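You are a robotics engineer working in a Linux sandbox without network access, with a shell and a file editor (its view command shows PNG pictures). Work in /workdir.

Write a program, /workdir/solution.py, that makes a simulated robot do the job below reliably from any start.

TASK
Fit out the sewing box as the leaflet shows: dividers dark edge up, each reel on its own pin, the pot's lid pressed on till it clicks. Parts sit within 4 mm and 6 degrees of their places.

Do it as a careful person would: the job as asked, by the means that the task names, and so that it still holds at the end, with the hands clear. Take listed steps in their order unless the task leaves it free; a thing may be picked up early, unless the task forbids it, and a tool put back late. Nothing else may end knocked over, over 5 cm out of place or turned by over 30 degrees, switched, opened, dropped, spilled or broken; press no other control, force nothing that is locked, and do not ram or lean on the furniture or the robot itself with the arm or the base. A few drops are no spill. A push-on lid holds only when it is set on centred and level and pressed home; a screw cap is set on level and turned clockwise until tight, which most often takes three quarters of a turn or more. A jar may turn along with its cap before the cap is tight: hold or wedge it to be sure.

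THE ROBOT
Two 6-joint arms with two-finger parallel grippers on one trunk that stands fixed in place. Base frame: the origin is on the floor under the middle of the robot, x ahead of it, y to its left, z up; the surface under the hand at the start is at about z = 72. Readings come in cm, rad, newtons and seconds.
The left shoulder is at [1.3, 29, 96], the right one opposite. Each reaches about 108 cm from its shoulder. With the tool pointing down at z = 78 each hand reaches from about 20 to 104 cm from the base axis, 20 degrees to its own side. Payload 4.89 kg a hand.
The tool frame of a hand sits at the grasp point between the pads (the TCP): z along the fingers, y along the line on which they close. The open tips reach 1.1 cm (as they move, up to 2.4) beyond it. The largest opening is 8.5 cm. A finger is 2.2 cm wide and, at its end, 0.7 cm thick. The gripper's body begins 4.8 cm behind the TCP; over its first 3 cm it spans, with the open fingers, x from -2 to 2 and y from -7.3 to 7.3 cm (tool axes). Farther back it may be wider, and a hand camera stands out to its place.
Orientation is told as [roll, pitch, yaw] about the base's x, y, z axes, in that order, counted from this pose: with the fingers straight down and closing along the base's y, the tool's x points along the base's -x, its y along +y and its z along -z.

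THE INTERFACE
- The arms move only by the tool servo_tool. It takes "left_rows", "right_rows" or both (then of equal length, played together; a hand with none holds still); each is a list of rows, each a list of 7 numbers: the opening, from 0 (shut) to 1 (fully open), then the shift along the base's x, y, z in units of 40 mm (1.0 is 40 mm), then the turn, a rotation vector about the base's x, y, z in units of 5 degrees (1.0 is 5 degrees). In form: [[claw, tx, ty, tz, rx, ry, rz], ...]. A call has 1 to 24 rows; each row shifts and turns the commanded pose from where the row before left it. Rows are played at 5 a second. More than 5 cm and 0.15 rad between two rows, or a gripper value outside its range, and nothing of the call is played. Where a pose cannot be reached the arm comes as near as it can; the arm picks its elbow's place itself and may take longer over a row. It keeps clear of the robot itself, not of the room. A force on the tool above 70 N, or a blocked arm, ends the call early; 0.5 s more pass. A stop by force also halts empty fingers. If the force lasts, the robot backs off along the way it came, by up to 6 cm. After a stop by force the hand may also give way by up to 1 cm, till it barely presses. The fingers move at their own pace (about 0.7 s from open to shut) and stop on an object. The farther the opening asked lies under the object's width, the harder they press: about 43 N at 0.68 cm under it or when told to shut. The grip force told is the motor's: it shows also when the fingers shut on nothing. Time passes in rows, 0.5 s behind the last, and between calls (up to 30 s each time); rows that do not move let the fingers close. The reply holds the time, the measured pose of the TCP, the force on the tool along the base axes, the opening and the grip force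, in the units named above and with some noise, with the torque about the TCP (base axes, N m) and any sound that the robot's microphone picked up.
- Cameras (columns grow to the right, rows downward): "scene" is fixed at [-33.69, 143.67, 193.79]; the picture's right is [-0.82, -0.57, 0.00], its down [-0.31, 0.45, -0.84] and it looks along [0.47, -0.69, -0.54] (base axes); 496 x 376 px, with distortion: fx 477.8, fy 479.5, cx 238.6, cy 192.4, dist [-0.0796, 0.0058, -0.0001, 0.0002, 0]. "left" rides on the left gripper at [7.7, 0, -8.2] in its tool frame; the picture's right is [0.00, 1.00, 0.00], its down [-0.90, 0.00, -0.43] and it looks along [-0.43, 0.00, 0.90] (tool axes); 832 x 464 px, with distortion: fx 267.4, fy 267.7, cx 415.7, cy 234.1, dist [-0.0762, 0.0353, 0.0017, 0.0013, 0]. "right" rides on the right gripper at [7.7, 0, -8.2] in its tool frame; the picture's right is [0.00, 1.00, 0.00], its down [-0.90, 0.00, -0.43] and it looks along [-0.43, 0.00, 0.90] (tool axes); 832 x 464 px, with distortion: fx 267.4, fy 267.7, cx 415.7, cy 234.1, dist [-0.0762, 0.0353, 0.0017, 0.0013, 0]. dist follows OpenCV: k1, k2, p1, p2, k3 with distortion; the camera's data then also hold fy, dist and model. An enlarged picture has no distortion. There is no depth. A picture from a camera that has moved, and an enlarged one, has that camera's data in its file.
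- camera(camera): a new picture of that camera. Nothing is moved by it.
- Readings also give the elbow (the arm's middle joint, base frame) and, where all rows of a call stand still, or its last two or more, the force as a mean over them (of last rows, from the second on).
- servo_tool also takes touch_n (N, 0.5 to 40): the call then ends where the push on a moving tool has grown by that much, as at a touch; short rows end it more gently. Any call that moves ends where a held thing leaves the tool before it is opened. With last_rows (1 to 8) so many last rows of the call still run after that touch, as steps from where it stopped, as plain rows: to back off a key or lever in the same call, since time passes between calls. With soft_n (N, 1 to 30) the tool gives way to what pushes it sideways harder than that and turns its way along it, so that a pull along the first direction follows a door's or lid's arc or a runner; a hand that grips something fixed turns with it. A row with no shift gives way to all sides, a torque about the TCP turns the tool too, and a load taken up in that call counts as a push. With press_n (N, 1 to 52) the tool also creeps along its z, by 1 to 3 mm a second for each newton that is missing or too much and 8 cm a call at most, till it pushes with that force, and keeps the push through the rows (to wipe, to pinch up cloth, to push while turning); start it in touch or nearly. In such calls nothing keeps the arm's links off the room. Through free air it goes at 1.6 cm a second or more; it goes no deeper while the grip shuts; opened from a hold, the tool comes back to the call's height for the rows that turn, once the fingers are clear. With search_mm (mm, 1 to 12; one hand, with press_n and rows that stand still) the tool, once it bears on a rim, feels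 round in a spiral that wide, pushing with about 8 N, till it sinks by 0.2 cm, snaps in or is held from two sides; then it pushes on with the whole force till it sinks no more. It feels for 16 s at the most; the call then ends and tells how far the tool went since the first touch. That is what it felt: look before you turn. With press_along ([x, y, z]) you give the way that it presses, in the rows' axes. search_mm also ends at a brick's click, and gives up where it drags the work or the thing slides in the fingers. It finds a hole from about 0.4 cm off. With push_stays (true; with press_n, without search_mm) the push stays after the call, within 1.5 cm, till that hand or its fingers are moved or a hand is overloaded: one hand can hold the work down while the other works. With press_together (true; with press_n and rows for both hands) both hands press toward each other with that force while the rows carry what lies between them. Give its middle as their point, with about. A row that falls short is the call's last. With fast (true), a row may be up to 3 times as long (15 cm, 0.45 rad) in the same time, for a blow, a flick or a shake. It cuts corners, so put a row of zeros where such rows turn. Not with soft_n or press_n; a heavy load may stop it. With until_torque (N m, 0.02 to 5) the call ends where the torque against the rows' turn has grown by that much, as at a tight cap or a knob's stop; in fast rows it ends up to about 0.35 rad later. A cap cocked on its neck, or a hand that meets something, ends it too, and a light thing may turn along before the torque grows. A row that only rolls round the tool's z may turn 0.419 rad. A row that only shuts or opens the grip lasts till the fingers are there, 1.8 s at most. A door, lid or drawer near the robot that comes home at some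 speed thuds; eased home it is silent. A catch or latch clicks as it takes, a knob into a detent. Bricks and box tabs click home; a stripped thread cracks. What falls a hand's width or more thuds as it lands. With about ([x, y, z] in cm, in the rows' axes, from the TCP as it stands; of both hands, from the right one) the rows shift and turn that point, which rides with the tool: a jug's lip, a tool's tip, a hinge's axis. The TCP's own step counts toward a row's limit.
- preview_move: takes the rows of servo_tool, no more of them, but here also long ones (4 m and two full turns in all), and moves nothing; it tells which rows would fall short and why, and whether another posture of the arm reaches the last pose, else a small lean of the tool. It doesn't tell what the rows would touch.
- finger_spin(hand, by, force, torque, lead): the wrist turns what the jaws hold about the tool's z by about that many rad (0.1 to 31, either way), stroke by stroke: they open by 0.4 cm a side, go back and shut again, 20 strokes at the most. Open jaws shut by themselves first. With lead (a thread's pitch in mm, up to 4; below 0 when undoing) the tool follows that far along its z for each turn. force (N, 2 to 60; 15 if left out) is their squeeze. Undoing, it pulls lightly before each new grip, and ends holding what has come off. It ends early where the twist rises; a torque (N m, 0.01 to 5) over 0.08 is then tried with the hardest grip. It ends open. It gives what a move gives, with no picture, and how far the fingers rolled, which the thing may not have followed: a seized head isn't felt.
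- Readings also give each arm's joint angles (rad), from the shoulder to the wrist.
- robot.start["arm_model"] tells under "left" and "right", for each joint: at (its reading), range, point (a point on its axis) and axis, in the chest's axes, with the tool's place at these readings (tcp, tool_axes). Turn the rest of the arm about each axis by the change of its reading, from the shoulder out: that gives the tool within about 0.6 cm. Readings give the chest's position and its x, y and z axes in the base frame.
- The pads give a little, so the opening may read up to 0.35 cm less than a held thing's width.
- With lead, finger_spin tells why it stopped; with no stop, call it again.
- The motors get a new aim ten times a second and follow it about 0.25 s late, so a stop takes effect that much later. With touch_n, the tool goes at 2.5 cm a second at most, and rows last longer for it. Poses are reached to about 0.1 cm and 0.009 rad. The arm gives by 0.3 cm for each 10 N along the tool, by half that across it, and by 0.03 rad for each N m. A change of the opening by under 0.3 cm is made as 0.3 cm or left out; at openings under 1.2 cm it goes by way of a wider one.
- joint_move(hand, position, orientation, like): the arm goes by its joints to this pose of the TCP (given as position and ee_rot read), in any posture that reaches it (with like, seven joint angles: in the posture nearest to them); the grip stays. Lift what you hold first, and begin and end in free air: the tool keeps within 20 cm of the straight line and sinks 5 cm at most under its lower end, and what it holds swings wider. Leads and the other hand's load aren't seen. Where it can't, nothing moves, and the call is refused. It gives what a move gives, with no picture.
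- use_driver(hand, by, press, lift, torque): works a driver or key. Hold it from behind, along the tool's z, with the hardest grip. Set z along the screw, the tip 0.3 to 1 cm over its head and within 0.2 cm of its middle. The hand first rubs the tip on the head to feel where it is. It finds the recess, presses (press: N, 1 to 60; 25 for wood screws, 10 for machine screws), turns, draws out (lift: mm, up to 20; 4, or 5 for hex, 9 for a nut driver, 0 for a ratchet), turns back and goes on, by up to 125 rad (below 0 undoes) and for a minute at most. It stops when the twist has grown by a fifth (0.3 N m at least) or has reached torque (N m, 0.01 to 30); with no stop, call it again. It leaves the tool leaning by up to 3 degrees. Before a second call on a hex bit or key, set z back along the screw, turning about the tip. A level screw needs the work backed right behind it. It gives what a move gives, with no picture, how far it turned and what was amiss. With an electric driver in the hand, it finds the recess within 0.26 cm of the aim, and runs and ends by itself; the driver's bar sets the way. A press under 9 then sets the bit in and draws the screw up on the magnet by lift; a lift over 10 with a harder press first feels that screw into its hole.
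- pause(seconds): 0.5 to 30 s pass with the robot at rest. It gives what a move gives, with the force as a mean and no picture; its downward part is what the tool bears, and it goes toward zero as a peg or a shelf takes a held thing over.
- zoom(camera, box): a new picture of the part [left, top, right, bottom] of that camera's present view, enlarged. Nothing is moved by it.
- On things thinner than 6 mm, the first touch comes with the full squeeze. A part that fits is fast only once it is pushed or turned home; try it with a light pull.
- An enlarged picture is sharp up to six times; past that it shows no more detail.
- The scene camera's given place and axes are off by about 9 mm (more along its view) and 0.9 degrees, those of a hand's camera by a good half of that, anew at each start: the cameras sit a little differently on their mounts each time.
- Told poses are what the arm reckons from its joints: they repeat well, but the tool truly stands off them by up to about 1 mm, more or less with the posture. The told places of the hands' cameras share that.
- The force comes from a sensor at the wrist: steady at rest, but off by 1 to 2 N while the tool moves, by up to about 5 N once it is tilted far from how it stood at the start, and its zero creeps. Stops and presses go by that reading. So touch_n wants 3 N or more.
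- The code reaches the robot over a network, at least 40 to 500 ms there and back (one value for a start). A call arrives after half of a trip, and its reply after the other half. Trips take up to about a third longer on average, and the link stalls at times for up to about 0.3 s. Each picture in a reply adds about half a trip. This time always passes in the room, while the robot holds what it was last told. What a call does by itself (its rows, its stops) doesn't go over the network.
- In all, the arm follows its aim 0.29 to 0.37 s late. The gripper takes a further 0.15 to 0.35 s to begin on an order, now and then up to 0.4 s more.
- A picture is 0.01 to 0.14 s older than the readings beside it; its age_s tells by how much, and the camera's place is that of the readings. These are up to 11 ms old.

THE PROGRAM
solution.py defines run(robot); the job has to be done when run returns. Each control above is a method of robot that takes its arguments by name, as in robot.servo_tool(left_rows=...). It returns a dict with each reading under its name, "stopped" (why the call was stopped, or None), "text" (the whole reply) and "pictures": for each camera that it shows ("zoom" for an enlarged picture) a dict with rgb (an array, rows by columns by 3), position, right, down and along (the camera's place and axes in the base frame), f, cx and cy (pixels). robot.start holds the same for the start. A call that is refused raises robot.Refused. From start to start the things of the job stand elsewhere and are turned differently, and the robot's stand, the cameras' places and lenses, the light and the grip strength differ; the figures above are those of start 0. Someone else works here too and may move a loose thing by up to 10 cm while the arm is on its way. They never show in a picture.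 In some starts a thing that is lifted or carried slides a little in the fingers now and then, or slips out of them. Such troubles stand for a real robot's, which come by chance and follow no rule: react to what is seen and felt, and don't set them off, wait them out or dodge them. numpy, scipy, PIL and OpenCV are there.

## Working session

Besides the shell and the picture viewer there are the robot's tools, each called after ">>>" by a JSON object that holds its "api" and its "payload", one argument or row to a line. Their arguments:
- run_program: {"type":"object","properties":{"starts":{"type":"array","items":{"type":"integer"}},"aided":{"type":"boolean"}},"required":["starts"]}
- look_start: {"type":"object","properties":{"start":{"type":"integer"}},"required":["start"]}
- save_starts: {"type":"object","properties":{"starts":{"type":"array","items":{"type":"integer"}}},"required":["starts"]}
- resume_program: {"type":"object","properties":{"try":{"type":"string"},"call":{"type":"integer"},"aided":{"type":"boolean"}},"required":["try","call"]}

Start 0 reads:
time: 0.0
left_position: [55.14, 9.98, 101.94]
left_ee_rot: [0.0, 0.0, 0.0]
left_wrist_force: [0.0, 0.1, 0.0]
left_wrist_torque: [-0.01, 0.01, 0.0]
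left_opening: 8.52
left_gripper_force: 0.1
left_joint angles: [0.347, 0.227, 0.0, 1.635, 1.862, 1.571, 0.347]
left_elbow: [14.71, 38.11, 137.4]
right_position: [55.49, -36.76, 100.77]
right_ee_rot: [-0.002, -0.003, 0.001]
right_wrist_force: [0.2, 0.1, 0.0]
right_wrist_torque: [-0.02, 0.02, 0.01]
right_opening: 8.52
right_gripper_force: 0.0
right_joint angles: [-0.168, 0.024, 0.0, 1.897, 1.925, 1.571, -0.169]
right_elbow: [7.21, -41.51, 138.5]
chest position: [0.01, -0.0, 96.01]
chest axes: [[1.0, 0.0, 0.0], [0.0, 1.0, 0.0], [0.0, 0.0, 1.0]]
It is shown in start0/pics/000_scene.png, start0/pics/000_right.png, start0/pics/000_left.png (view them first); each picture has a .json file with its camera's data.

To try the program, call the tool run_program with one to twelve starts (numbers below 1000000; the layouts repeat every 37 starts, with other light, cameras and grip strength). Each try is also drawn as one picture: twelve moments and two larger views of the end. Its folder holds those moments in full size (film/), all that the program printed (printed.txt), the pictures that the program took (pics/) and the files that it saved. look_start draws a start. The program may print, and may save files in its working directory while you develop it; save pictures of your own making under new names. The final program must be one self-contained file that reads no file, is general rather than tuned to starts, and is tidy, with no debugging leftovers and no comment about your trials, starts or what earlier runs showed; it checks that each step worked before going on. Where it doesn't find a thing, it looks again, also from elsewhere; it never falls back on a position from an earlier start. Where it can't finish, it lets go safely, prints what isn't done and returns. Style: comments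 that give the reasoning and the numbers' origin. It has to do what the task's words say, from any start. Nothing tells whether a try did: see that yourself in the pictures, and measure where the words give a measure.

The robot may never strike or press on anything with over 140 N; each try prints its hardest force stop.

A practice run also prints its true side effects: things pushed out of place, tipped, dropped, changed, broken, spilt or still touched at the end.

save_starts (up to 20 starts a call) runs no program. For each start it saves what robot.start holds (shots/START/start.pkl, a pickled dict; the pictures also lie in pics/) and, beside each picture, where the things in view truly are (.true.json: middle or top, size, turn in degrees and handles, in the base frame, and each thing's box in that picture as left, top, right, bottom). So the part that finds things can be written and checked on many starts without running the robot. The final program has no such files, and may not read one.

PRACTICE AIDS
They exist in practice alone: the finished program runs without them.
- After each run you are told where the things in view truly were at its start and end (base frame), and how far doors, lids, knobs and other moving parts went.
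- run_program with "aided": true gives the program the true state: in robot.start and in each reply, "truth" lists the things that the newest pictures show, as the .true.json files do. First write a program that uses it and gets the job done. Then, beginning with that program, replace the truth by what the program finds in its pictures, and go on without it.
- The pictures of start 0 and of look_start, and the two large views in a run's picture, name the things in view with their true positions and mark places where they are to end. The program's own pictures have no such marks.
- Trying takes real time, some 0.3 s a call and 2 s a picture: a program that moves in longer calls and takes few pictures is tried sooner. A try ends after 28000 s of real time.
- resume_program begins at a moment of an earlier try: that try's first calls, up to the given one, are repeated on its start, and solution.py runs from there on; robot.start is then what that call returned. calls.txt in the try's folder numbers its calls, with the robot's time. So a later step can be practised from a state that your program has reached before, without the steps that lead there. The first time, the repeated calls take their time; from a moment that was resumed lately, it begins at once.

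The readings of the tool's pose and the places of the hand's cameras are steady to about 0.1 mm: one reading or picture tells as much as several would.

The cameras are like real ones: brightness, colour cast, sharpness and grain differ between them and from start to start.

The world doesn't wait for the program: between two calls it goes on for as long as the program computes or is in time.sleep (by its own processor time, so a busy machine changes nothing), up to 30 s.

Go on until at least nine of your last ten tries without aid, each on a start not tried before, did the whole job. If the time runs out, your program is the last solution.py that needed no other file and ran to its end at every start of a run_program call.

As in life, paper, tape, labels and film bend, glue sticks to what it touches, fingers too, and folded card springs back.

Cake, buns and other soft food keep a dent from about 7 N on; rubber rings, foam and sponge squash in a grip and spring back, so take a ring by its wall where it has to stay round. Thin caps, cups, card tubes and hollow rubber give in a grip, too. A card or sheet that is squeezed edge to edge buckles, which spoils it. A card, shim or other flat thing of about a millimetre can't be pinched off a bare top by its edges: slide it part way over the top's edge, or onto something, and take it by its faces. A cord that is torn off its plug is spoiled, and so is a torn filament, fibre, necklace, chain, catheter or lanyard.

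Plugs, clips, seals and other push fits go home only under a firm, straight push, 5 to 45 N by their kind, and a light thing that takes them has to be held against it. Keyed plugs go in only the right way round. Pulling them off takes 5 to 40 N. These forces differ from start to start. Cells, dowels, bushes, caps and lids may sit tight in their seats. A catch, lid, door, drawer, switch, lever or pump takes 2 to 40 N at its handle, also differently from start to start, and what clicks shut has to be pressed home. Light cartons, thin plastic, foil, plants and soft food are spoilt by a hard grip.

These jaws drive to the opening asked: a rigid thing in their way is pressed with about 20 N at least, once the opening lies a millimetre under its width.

```bash
cd /workdir; ls -laR . | head -50; cat start0/pics/*.json; nproc; free -g; python3 -c "import cv2,scipy,numpy;print(cv2.__version__,scipy.__version__,numpy.__version__)"
```

```text
.:
total 16
drwxr-xr-x  4 agent agent 4096 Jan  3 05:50 .
drwxr-xr-x 22 root  root  4096 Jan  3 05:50 ..
drwxr-xr-x  2 agent agent 4096 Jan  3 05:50 pics
drwxr-xr-x  3 agent agent 4096 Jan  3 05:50 start0

./pics:
total 8
drwxr-xr-x 2 agent agent 4096 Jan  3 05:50 .
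drwxr-xr-x 4 agent agent 4096 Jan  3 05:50 ..

./start0:
total 12
drwxr-xr-x 3 agent agent 4096 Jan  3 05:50 .
drwxr-xr-x 4 agent agent 4096 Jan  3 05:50 ..
drwxr-xr-x 2 agent agent 4096 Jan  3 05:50 pics

./start0/pics:
total 1392
drwxr-xr-x 2 agent agent   4096 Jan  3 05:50 .
drwxr-xr-x 3 agent agent   4096 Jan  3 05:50 ..
-rw-r--r-- 1 agent agent    271 Jan  1  1970 000_left.json
-rw-r--r-- 1 agent agent 561535 Jan  1  1970 000_left.png
-rw-r--r-- 1 agent agent    272 Jan  1  1970 000_right.json
-rw-r--r-- 1 agent agent 506512 Jan  1  1970 000_right.png
-rw-r--r-- 1 agent agent    276 Jan  1  1970 000_scene.json
-rw-r--r-- 1 agent agent 329038 Jan  1  1970 000_scene.png
{"position": [47.44, 9.87, 109.95], "right": [0.0004, 1.0, -0.0011], "down": [0.9033, 0.0001, 0.4291], "along": [0.4291, -0.0011, -0.9033], "f": 267.4, "cx": 415.7, "cy": 234.1, "fy": 267.7, "dist": [-0.0762, 0.0353, 0.0017, 0.0013, 0], "model": "radial", "age_s": 0.114}{"position": [47.77, -36.7, 108.91], "right": [-0.002, 1.0, -0.0013], "down": [0.9018, 0.0024, 0.4321], "along": [0.4321, -0.0004, -0.9018], "f": 267.4, "cx": 415.7, "cy": 234.1, "fy": 267.7, "dist": [-0.0762, 0.0353, 0.0017, 0.0013, 0], "model": "radial", "age_s": 0.085}{"position": [-33.69, 143.67, 193.79], "right": [-0.8246, -0.5657, 0.0], "down": [-0.3071, 0.4477, -0.8398], "along": [0.475, -0.6925, -0.543], "f": 477.8, "cx": 238.6, "cy": 192.4, "fy": 479.5, "dist": [-0.0796, 0.0058, -0.0001, 0.0002, 0], "model": "radial", "age_s": 0.117}2
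               total        used        free      shared  buff/cache   available
Mem:               3           0           3           0           0           3
Swap:              0           0           0
4.12.0 1.16.1 2.3.5
```

View /workdir/start0/pics/000_scene.png

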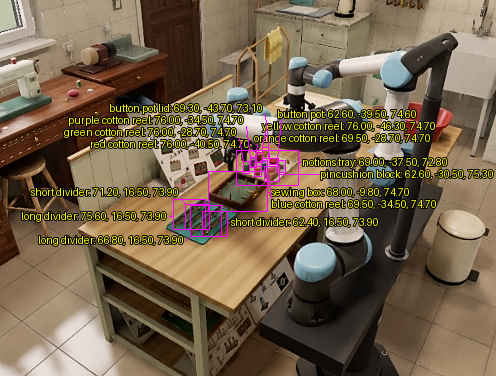

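View /workdir/start0/pics/000_right.png

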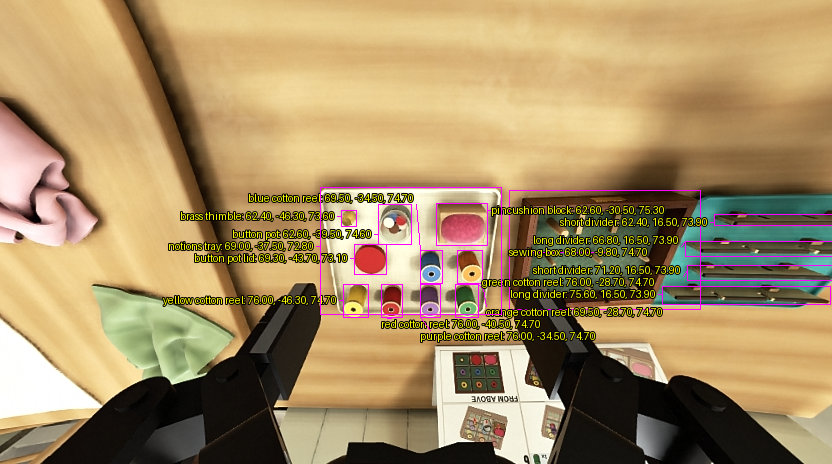

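View /workdir/start0/pics/000_left.png

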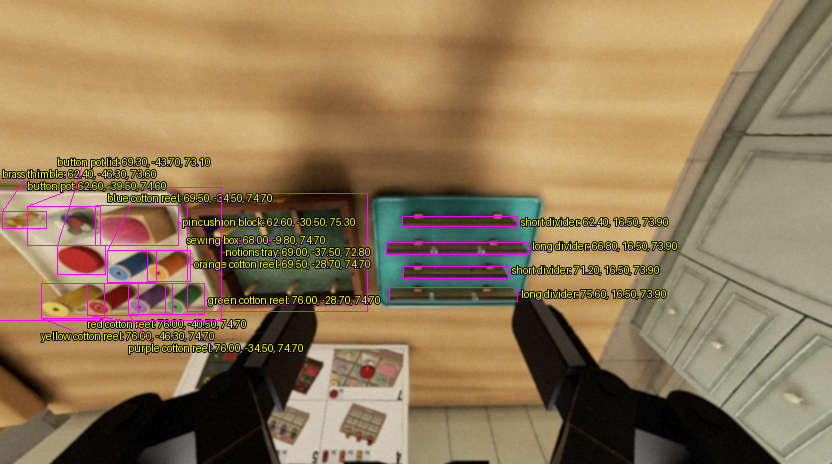

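>>> {"api": "save_starts", "payload": {
  "starts": [0,1,2,3,4,5,6,7,8,9,10,11,12,13,14,15,16,17,18,19]
}}

```text
shots/0: start.pkl, pics/000_scene.true.json, pics/000_right.true.json, pics/000_left.true.json
shots/1: start.pkl, pics/000_scene.true.json, pics/000_right.true.json, pics/000_left.true.json
shots/2: start.pkl, pics/000_scene.true.json, pics/000_right.true.json, pics/000_left.true.json
shots/3: start.pkl, pics/000_scene.true.json, pics/000_right.true.json, pics/000_left.true.json
shots/4: start.pkl, pics/000_scene.true.json, pics/000_right.true.json, pics/000_left.true.json
shots/5: start.pkl, pics/000_scene.true.json, pics/000_right.true.json, pics/000_left.true.json
shots/6: start.pkl, pics/000_scene.true.json, pics/000_right.true.json, pics/000_left.true.json
shots/7: start.pkl, pics/000_scene.true.json, pics/000_right.true.json, pics/000_left.true.json
shots/8: start.pkl, pics/000_scene.true.json, pics/000_right.true.json, pics/000_left.true.json
shots/9: start.pkl, pics/000_scene.true.json, pics/000_right.true.json, pics/000_left.true.json
shots/10: start.pkl, pics/000_scene.true.json, pics/000_right.true.json, pics/000_left.true.json
shots/11: start.pkl, pics/000_scene.true.json, pics/000_right.true.json, pics/000_left.true.json
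shots/12: start.pkl, pics/000_scene.true.json, pics/000_right.true.json, pics/000_left.true.json
shots/13: start.pkl, pics/000_scene.true.json, pics/000_right.true.json, pics/000_left.true.json
shots/14: start.pkl, pics/000_scene.true.json, pics/000_right.true.json, pics/000_left.true.json
shots/15: start.pkl, pics/000_scene.true.json, pics/000_right.true.json, pics/000_left.true.json
shots/16: start.pkl, pics/000_scene.true.json, pics/000_right.true.json, pics/000_left.true.json
shots/17: start.pkl, pics/000_scene.true.json, pics/000_right.true.json, pics/000_left.true.json
shots/18: start.pkl, pics/000_scene.true.json, pics/000_right.true.json, pics/000_left.true.json
shots/19: start.pkl, pics/000_scene.true.json, pics/000_right.true.json, pics/000_left.true.json
```

```bash
cd /workdir; ls -R shots/0; cat shots/0/pics/000_scene.true.json; echo; python3 -c "
import pickle
d=pickle.load(open('shots/0/start.pkl','rb'))
for k,v in d.items():
    if k=='pictures':
        for c,p in v.items(): print(c,{a:(b if a!='rgb' else b.shape) for a,b in p.items()})
    else: print(k,v)
"
```

```text
shots/0:
pics
start.pkl

shots/0/pics:
000_left.json
000_left.png
000_left.true.json
000_right.json
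000_right.png
000_right.true.json
000_scene.json
000_scene.png
000_scene.true.json
{"time_s": 0.0, "things": [{"name": "sewing box", "centre": [68.0, -9.8, 74.7], "size": [22.6, 17.8, 5.4], "yaw": -87.0, "tilt": 0, "foot_top_z": [72.0, 77.4], "box": [208, 171, 267, 211]}, {"name": "long divider", "centre": [66.8, 16.5, 73.9], "size": [21.1, 0.5, 2.8], "yaw": -90.0, "tilt": 0, "foot_top_z": [72.5, 75.3], "box": [190, 205, 221, 236]}, {"name": "short divider", "centre": [62.4, 16.5, 73.9], "size": [16.3, 0.5, 2.8], "yaw": -90.0, "tilt": 0, "foot_top_z": [72.5, 75.3], "box": [202, 211, 227, 236]}, {"name": "long divider", "centre": [75.6, 16.5, 73.9], "size": [21.1, 0.5, 2.8], "yaw": -90.0, "tilt": 0, "foot_top_z": [72.5, 75.3], "box": [173, 199, 205, 229]}, {"name": "short divider", "centre": [71.2, 16.5, 73.9], "size": [16.3, 0.5, 2.8], "yaw": -90.0, "tilt": 0, "foot_top_z": [72.5, 75.3], "box": [185, 204, 209, 229]}, {"name": "red cotton reel", "centre": [76.0, -40.5, 74.7], "size": [2.9, 2.9, 4.4], "yaw": -90.0, "tilt": 0, "foot_top_z": [72.5, 76.9], "box": [256, 152, 262, 162]}, {"name": "orange cotton reel", "centre": [69.5, -28.7, 74.7], "size": [2.9, 2.9, 4.4], "yaw": -90.0, "tilt": 0, "foot_top_z": [72.5, 76.9], "box": [254, 166, 261, 176]}, {"name": "yellow cotton reel", "centre": [76.0, -46.3, 74.7], "size": [2.9, 2.9, 4.4], "yaw": -90.0, "tilt": 0, "foot_top_z": [72.5, 76.9], "box": [262, 147, 268, 158]}, {"name": "green cotton reel", "centre": [76.0, -28.7, 74.7], "size": [2.9, 2.9, 4.4], "yaw": -90.0, "tilt": 0, "foot_top_z": [72.5, 76.9], "box": [243, 161, 249, 173]}, {"name": "blue cotton reel", "centre": [69.5, -34.5, 74.7], "size": [2.9, 2.9, 4.4], "yaw": -90.0, "tilt": 0, "foot_top_z": [72.5, 76.9], "box": [261, 160, 267, 171]}, {"name": "purple cotton reel",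 "centre": [76.0, -34.5, 74.7], "size": [2.9, 2.9, 4.4], "yaw": -90.0, "tilt": 0, "foot_top_z": [72.5, 76.9], "box": [250, 157, 256, 167]}, {"name": "pincushion block", "centre": [62.6, -30.5, 75.3], "size": [6.2, 4.6, 5.6], "yaw": -90.0, "tilt": 0, "foot_top_z": [72.5, 78.1], "box": [264, 166, 279, 181]}, {"name": "button pot", "centre": [62.6, -39.5, 74.6], "size": [4.3, 4.3, 4.2], "yaw": -90.0, "tilt": 0, "foot_top_z": [72.5, 76.7], "box": [277, 160, 285, 172]}, {"name": "brass thimble", "centre": [62.4, -46.3, 73.6], "size": [1.8, 1.8, 2.2], "yaw": -90.0, "tilt": 0, "foot_top_z": [72.5, 74.7]}, {"name": "button pot lid", "centre": [69.3, -43.7, 73.1], "size": [4.9, 4.9, 1.1], "yaw": -90.0, "tilt": 0, "foot_top_z": [72.5, 73.6], "box": [269, 158, 278, 164]}, {"name": "notions tray", "centre": [69.0, -37.5, 72.8], "size": [25.0, 22.0, 1.6], "yaw": -90.0, "tilt": 0, "foot_top_z": [72.0, 73.6], "box": [236, 150, 298, 185]}]}
stopped None
text time: 0.0
left_position: [55.14, 9.98, 101.94]
left_ee_rot: [0.0, 0.0, 0.0]
left_wrist_force: [0.0, 0.1, 0.0]
left_wrist_torque: [-0.01, 0.01, 0.0]
left_opening: 8.52
left_gripper_force: 0.1
left_joint angles: [0.347, 0.227, 0.0, 1.635, 1.862, 1.571, 0.347]
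left_elbow: [14.71, 38.11, 137.4]
right_position: [55.49, -36.76, 100.77]
right_ee_rot: [-0.002, -0.003, 0.001]
right_wrist_force: [0.2, 0.1, 0.0]
right_wrist_torque: [-0.02, 0.02, 0.01]
right_opening: 8.52
right_gripper_force: 0.0
right_joint angles: [-0.168, 0.024, 0.0, 1.897, 1.925, 1.571, -0.169]
right_elbow: [7.21, -41.51, 138.5]
chest position: [0.01, -0.0, 96.01]
chest axes: [[1.0, 0.0, 0.0], [0.0, 1.0, 0.0], [0.0, 0.0, 1.0]]
time 0.0
left_position [55.14, 9.98, 101.94]
left_ee_rot [0.0, 0.0, 0.0]
left_wrist_force [0.0, 0.1, 0.0]
left_wrist_torque [-0.01, 0.01, 0.0]
left_opening 8.52
left_gripper_force 0.1
left_joint angles [0.347, 0.227, 0.0, 1.635, 1.862, 1.571, 0.347]
left_elbow [14.71, 38.11, 137.4]
right_position [55.49, -36.76, 100.77]
right_ee_rot [-0.002, -0.003, 0.001]
right_wrist_force [0.2, 0.1, 0.0]
right_wrist_torque [-0.02, 0.02, 0.01]
right_opening 8.52
right_gripper_force 0.0
right_joint angles [-0.168, 0.024, 0.0, 1.897, 1.925, 1.571, -0.169]
right_elbow [7.21, -41.51, 138.5]
chest position [0.01, -0.0, 96.01]
chest axes [[1.0, 0.0, 0.0], [0.0, 1.0, 0.0], [0.0, 0.0, 1.0]]
scene {'position': array([-33.69, 143.67, 193.79]), 'right': array([-0.8246, -0.5657,  0.    ]), 'down': array([-0.3071,  0.4477, -0.8398]), 'along': array([ 0.475 , -0.6925, -0.543 ]), 'f': 477.8, 'cx': 238.6, 'cy': 192.4, 'fy': 479.5, 'dist': array([-0.0796,  0.0058, -0.0001,  0.0002,  0.    ]), 'model': 'radial', 'age_s': 0.117, 'rgb': (376, 496, 3)}
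right {'position': array([ 47.77, -36.7 , 108.91]), 'right': array([-0.002 ,  1.    , -0.0013]), 'down': array([0.9018, 0.0024, 0.4321]), 'along': array([ 4.321e-01, -4.000e-04, -9.018e-01]), 'f': 267.4, 'cx': 415.7, 'cy': 234.1, 'fy': 267.7, 'dist': array([-0.0762,  0.0353,  0.0017,  0.0013,  0.    ]), 'model': 'radial', 'age_s': 0.085, 'rgb': (464, 832, 3)}
left {'position': array([ 47.44,   9.87, 109.95]), 'right': array([ 4.0e-04,  1.0e+00, -1.1e-03]), 'down': array([9.033e-01, 1.000e-04, 4.291e-01]), 'along': array([ 0.4291, -0.0011, -0.9033]), 'f': 267.4, 'cx': 415.7, 'cy': 234.1, 'fy': 267.7, 'dist': array([-0.0762,  0.0353,  0.0017,  0.0013,  0.    ]), 'model': 'radial', 'age_s': 0.114, 'rgb': (464, 832, 3)}
arm_model {'left': {'at': [0.34662, 0.22672, 0.00017, 1.6359, 1.86244, 1.5701, 0.34645], 'range': [[-2.96706, 2.96706], [-1.65806, 1.95477], [0.0, 0.0], [0.03491, 2.86234], [-1.15192, 4.76475], [-2.96706, 2.96706], [-3.05433, 3.05433]], 'point': [[6.0, 42.0, 0.0], [1.31, 29.02, 0.0], [1.31, 29.02, 0.0], [14.75, 38.1, 41.41], [50.06, 25.34, 30.13], [45.74, 13.4, 30.13], [55.14, 9.99, 20.13]], 'axis': [[0.0, 0.0, -1.0], [0.3397, 0.9405, 0.0], [0.0, 0.0, 0.0], [0.3397, 0.9405, 0.0], [-0.3397, -0.9405, 0.0], [0.9405, -0.3397, -0.0001], [0.0004, 0.0006, 1.0]], 'slides': [False, False, False, False, False, False, False], 'tcp': [55.14, 9.98, 5.93], 'tool_axes': [[-1.0, 0.0001, 0.0004], [0.0001, 1.0, -0.0006], [-0.0004, -0.0006, -1.0]]}, 'right': {'at': [-0.16685, 0.02513, 0.0, 1.89787, 1.92597, 1.57132, -0.1693], 'range': [[-2.96706, 2.96706], [-1.65806, 1.95477], [0.0, 0.0], [0.03491, 2.86234], [-1.15192, 4.76475], [-2.96706, 2.96706], [-3.05433, 3.05433]], 'point': [[6.0, -42.0, 0.0], [8.29, -28.39, 0.0], [8.29, -28.39, 0.0], [7.17, -41.49, 42.49], [43.45, -47.6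, 28.96], [45.56, -35.08, 28.96], [55.45, -36.75, 18.99]], 'axis': [[0.0, 0.0, 1.0], [0.1662, 0.9861, 0.0], [0.0, 0.0, 0.0], [0.1662, 0.9861, 0.0], [-0.1662, -0.9861, 0.0], [-0.9861, 0.1662, -0.0028], [0.0027, -0.001, -1.0]], 'slides': [False, False, False, False, False, False, False], 'tcp': [55.49, -36.76, 4.78], 'tool_axes': [[-1.0, -0.0024, -0.0027], [-0.0024, 1.0, -0.001], [0.0027, -0.001, -1.0]]}}
```

>>> {"api": "save_starts", "payload": {
  "starts": [20,21,22,23,24,25,26,27,28,29,30,31,32,33,34,35,36]
}}

```text
shots/20: start.pkl, pics/000_scene.true.json, pics/000_right.true.json, pics/000_left.true.json
shots/21: start.pkl, pics/000_scene.true.json, pics/000_right.true.json, pics/000_left.true.json
shots/22: start.pkl, pics/000_scene.true.json, pics/000_right.true.json, pics/000_left.true.json
shots/23: start.pkl, pics/000_scene.true.json, pics/000_right.true.json, pics/000_left.true.json
shots/24: start.pkl, pics/000_scene.true.json, pics/000_right.true.json, pics/000_left.true.json
shots/25: start.pkl, pics/000_scene.true.json, pics/000_right.true.json, pics/000_left.true.json
shots/26: start.pkl, pics/000_scene.true.json, pics/000_right.true.json, pics/000_left.true.json
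shots/27: start.pkl, pics/000_scene.true.json, pics/000_right.true.json, pics/000_left.true.json
shots/28: start.pkl, pics/000_scene.true.json, pics/000_right.true.json, pics/000_left.true.json
shots/29: start.pkl, pics/000_scene.true.json, pics/000_right.true.json, pics/000_left.true.json
shots/30: start.pkl, pics/000_scene.true.json, pics/000_right.true.json, pics/000_left.true.json
shots/31: start.pkl, pics/000_scene.true.json, pics/000_right.true.json, pics/000_left.true.json
shots/32: start.pkl, pics/000_scene.true.json, pics/000_right.true.json, pics/000_left.true.json
shots/33: start.pkl, pics/000_scene.true.json, pics/000_right.true.json, pics/000_left.true.json
shots/34: start.pkl, pics/000_scene.true.json, pics/000_right.true.json, pics/000_left.true.json
shots/35: start.pkl, pics/000_scene.true.json, pics/000_right.true.json, pics/000_left.true.json
shots/36: start.pkl, pics/000_scene.true.json, pics/000_right.true.json, pics/000_left.true.json
```

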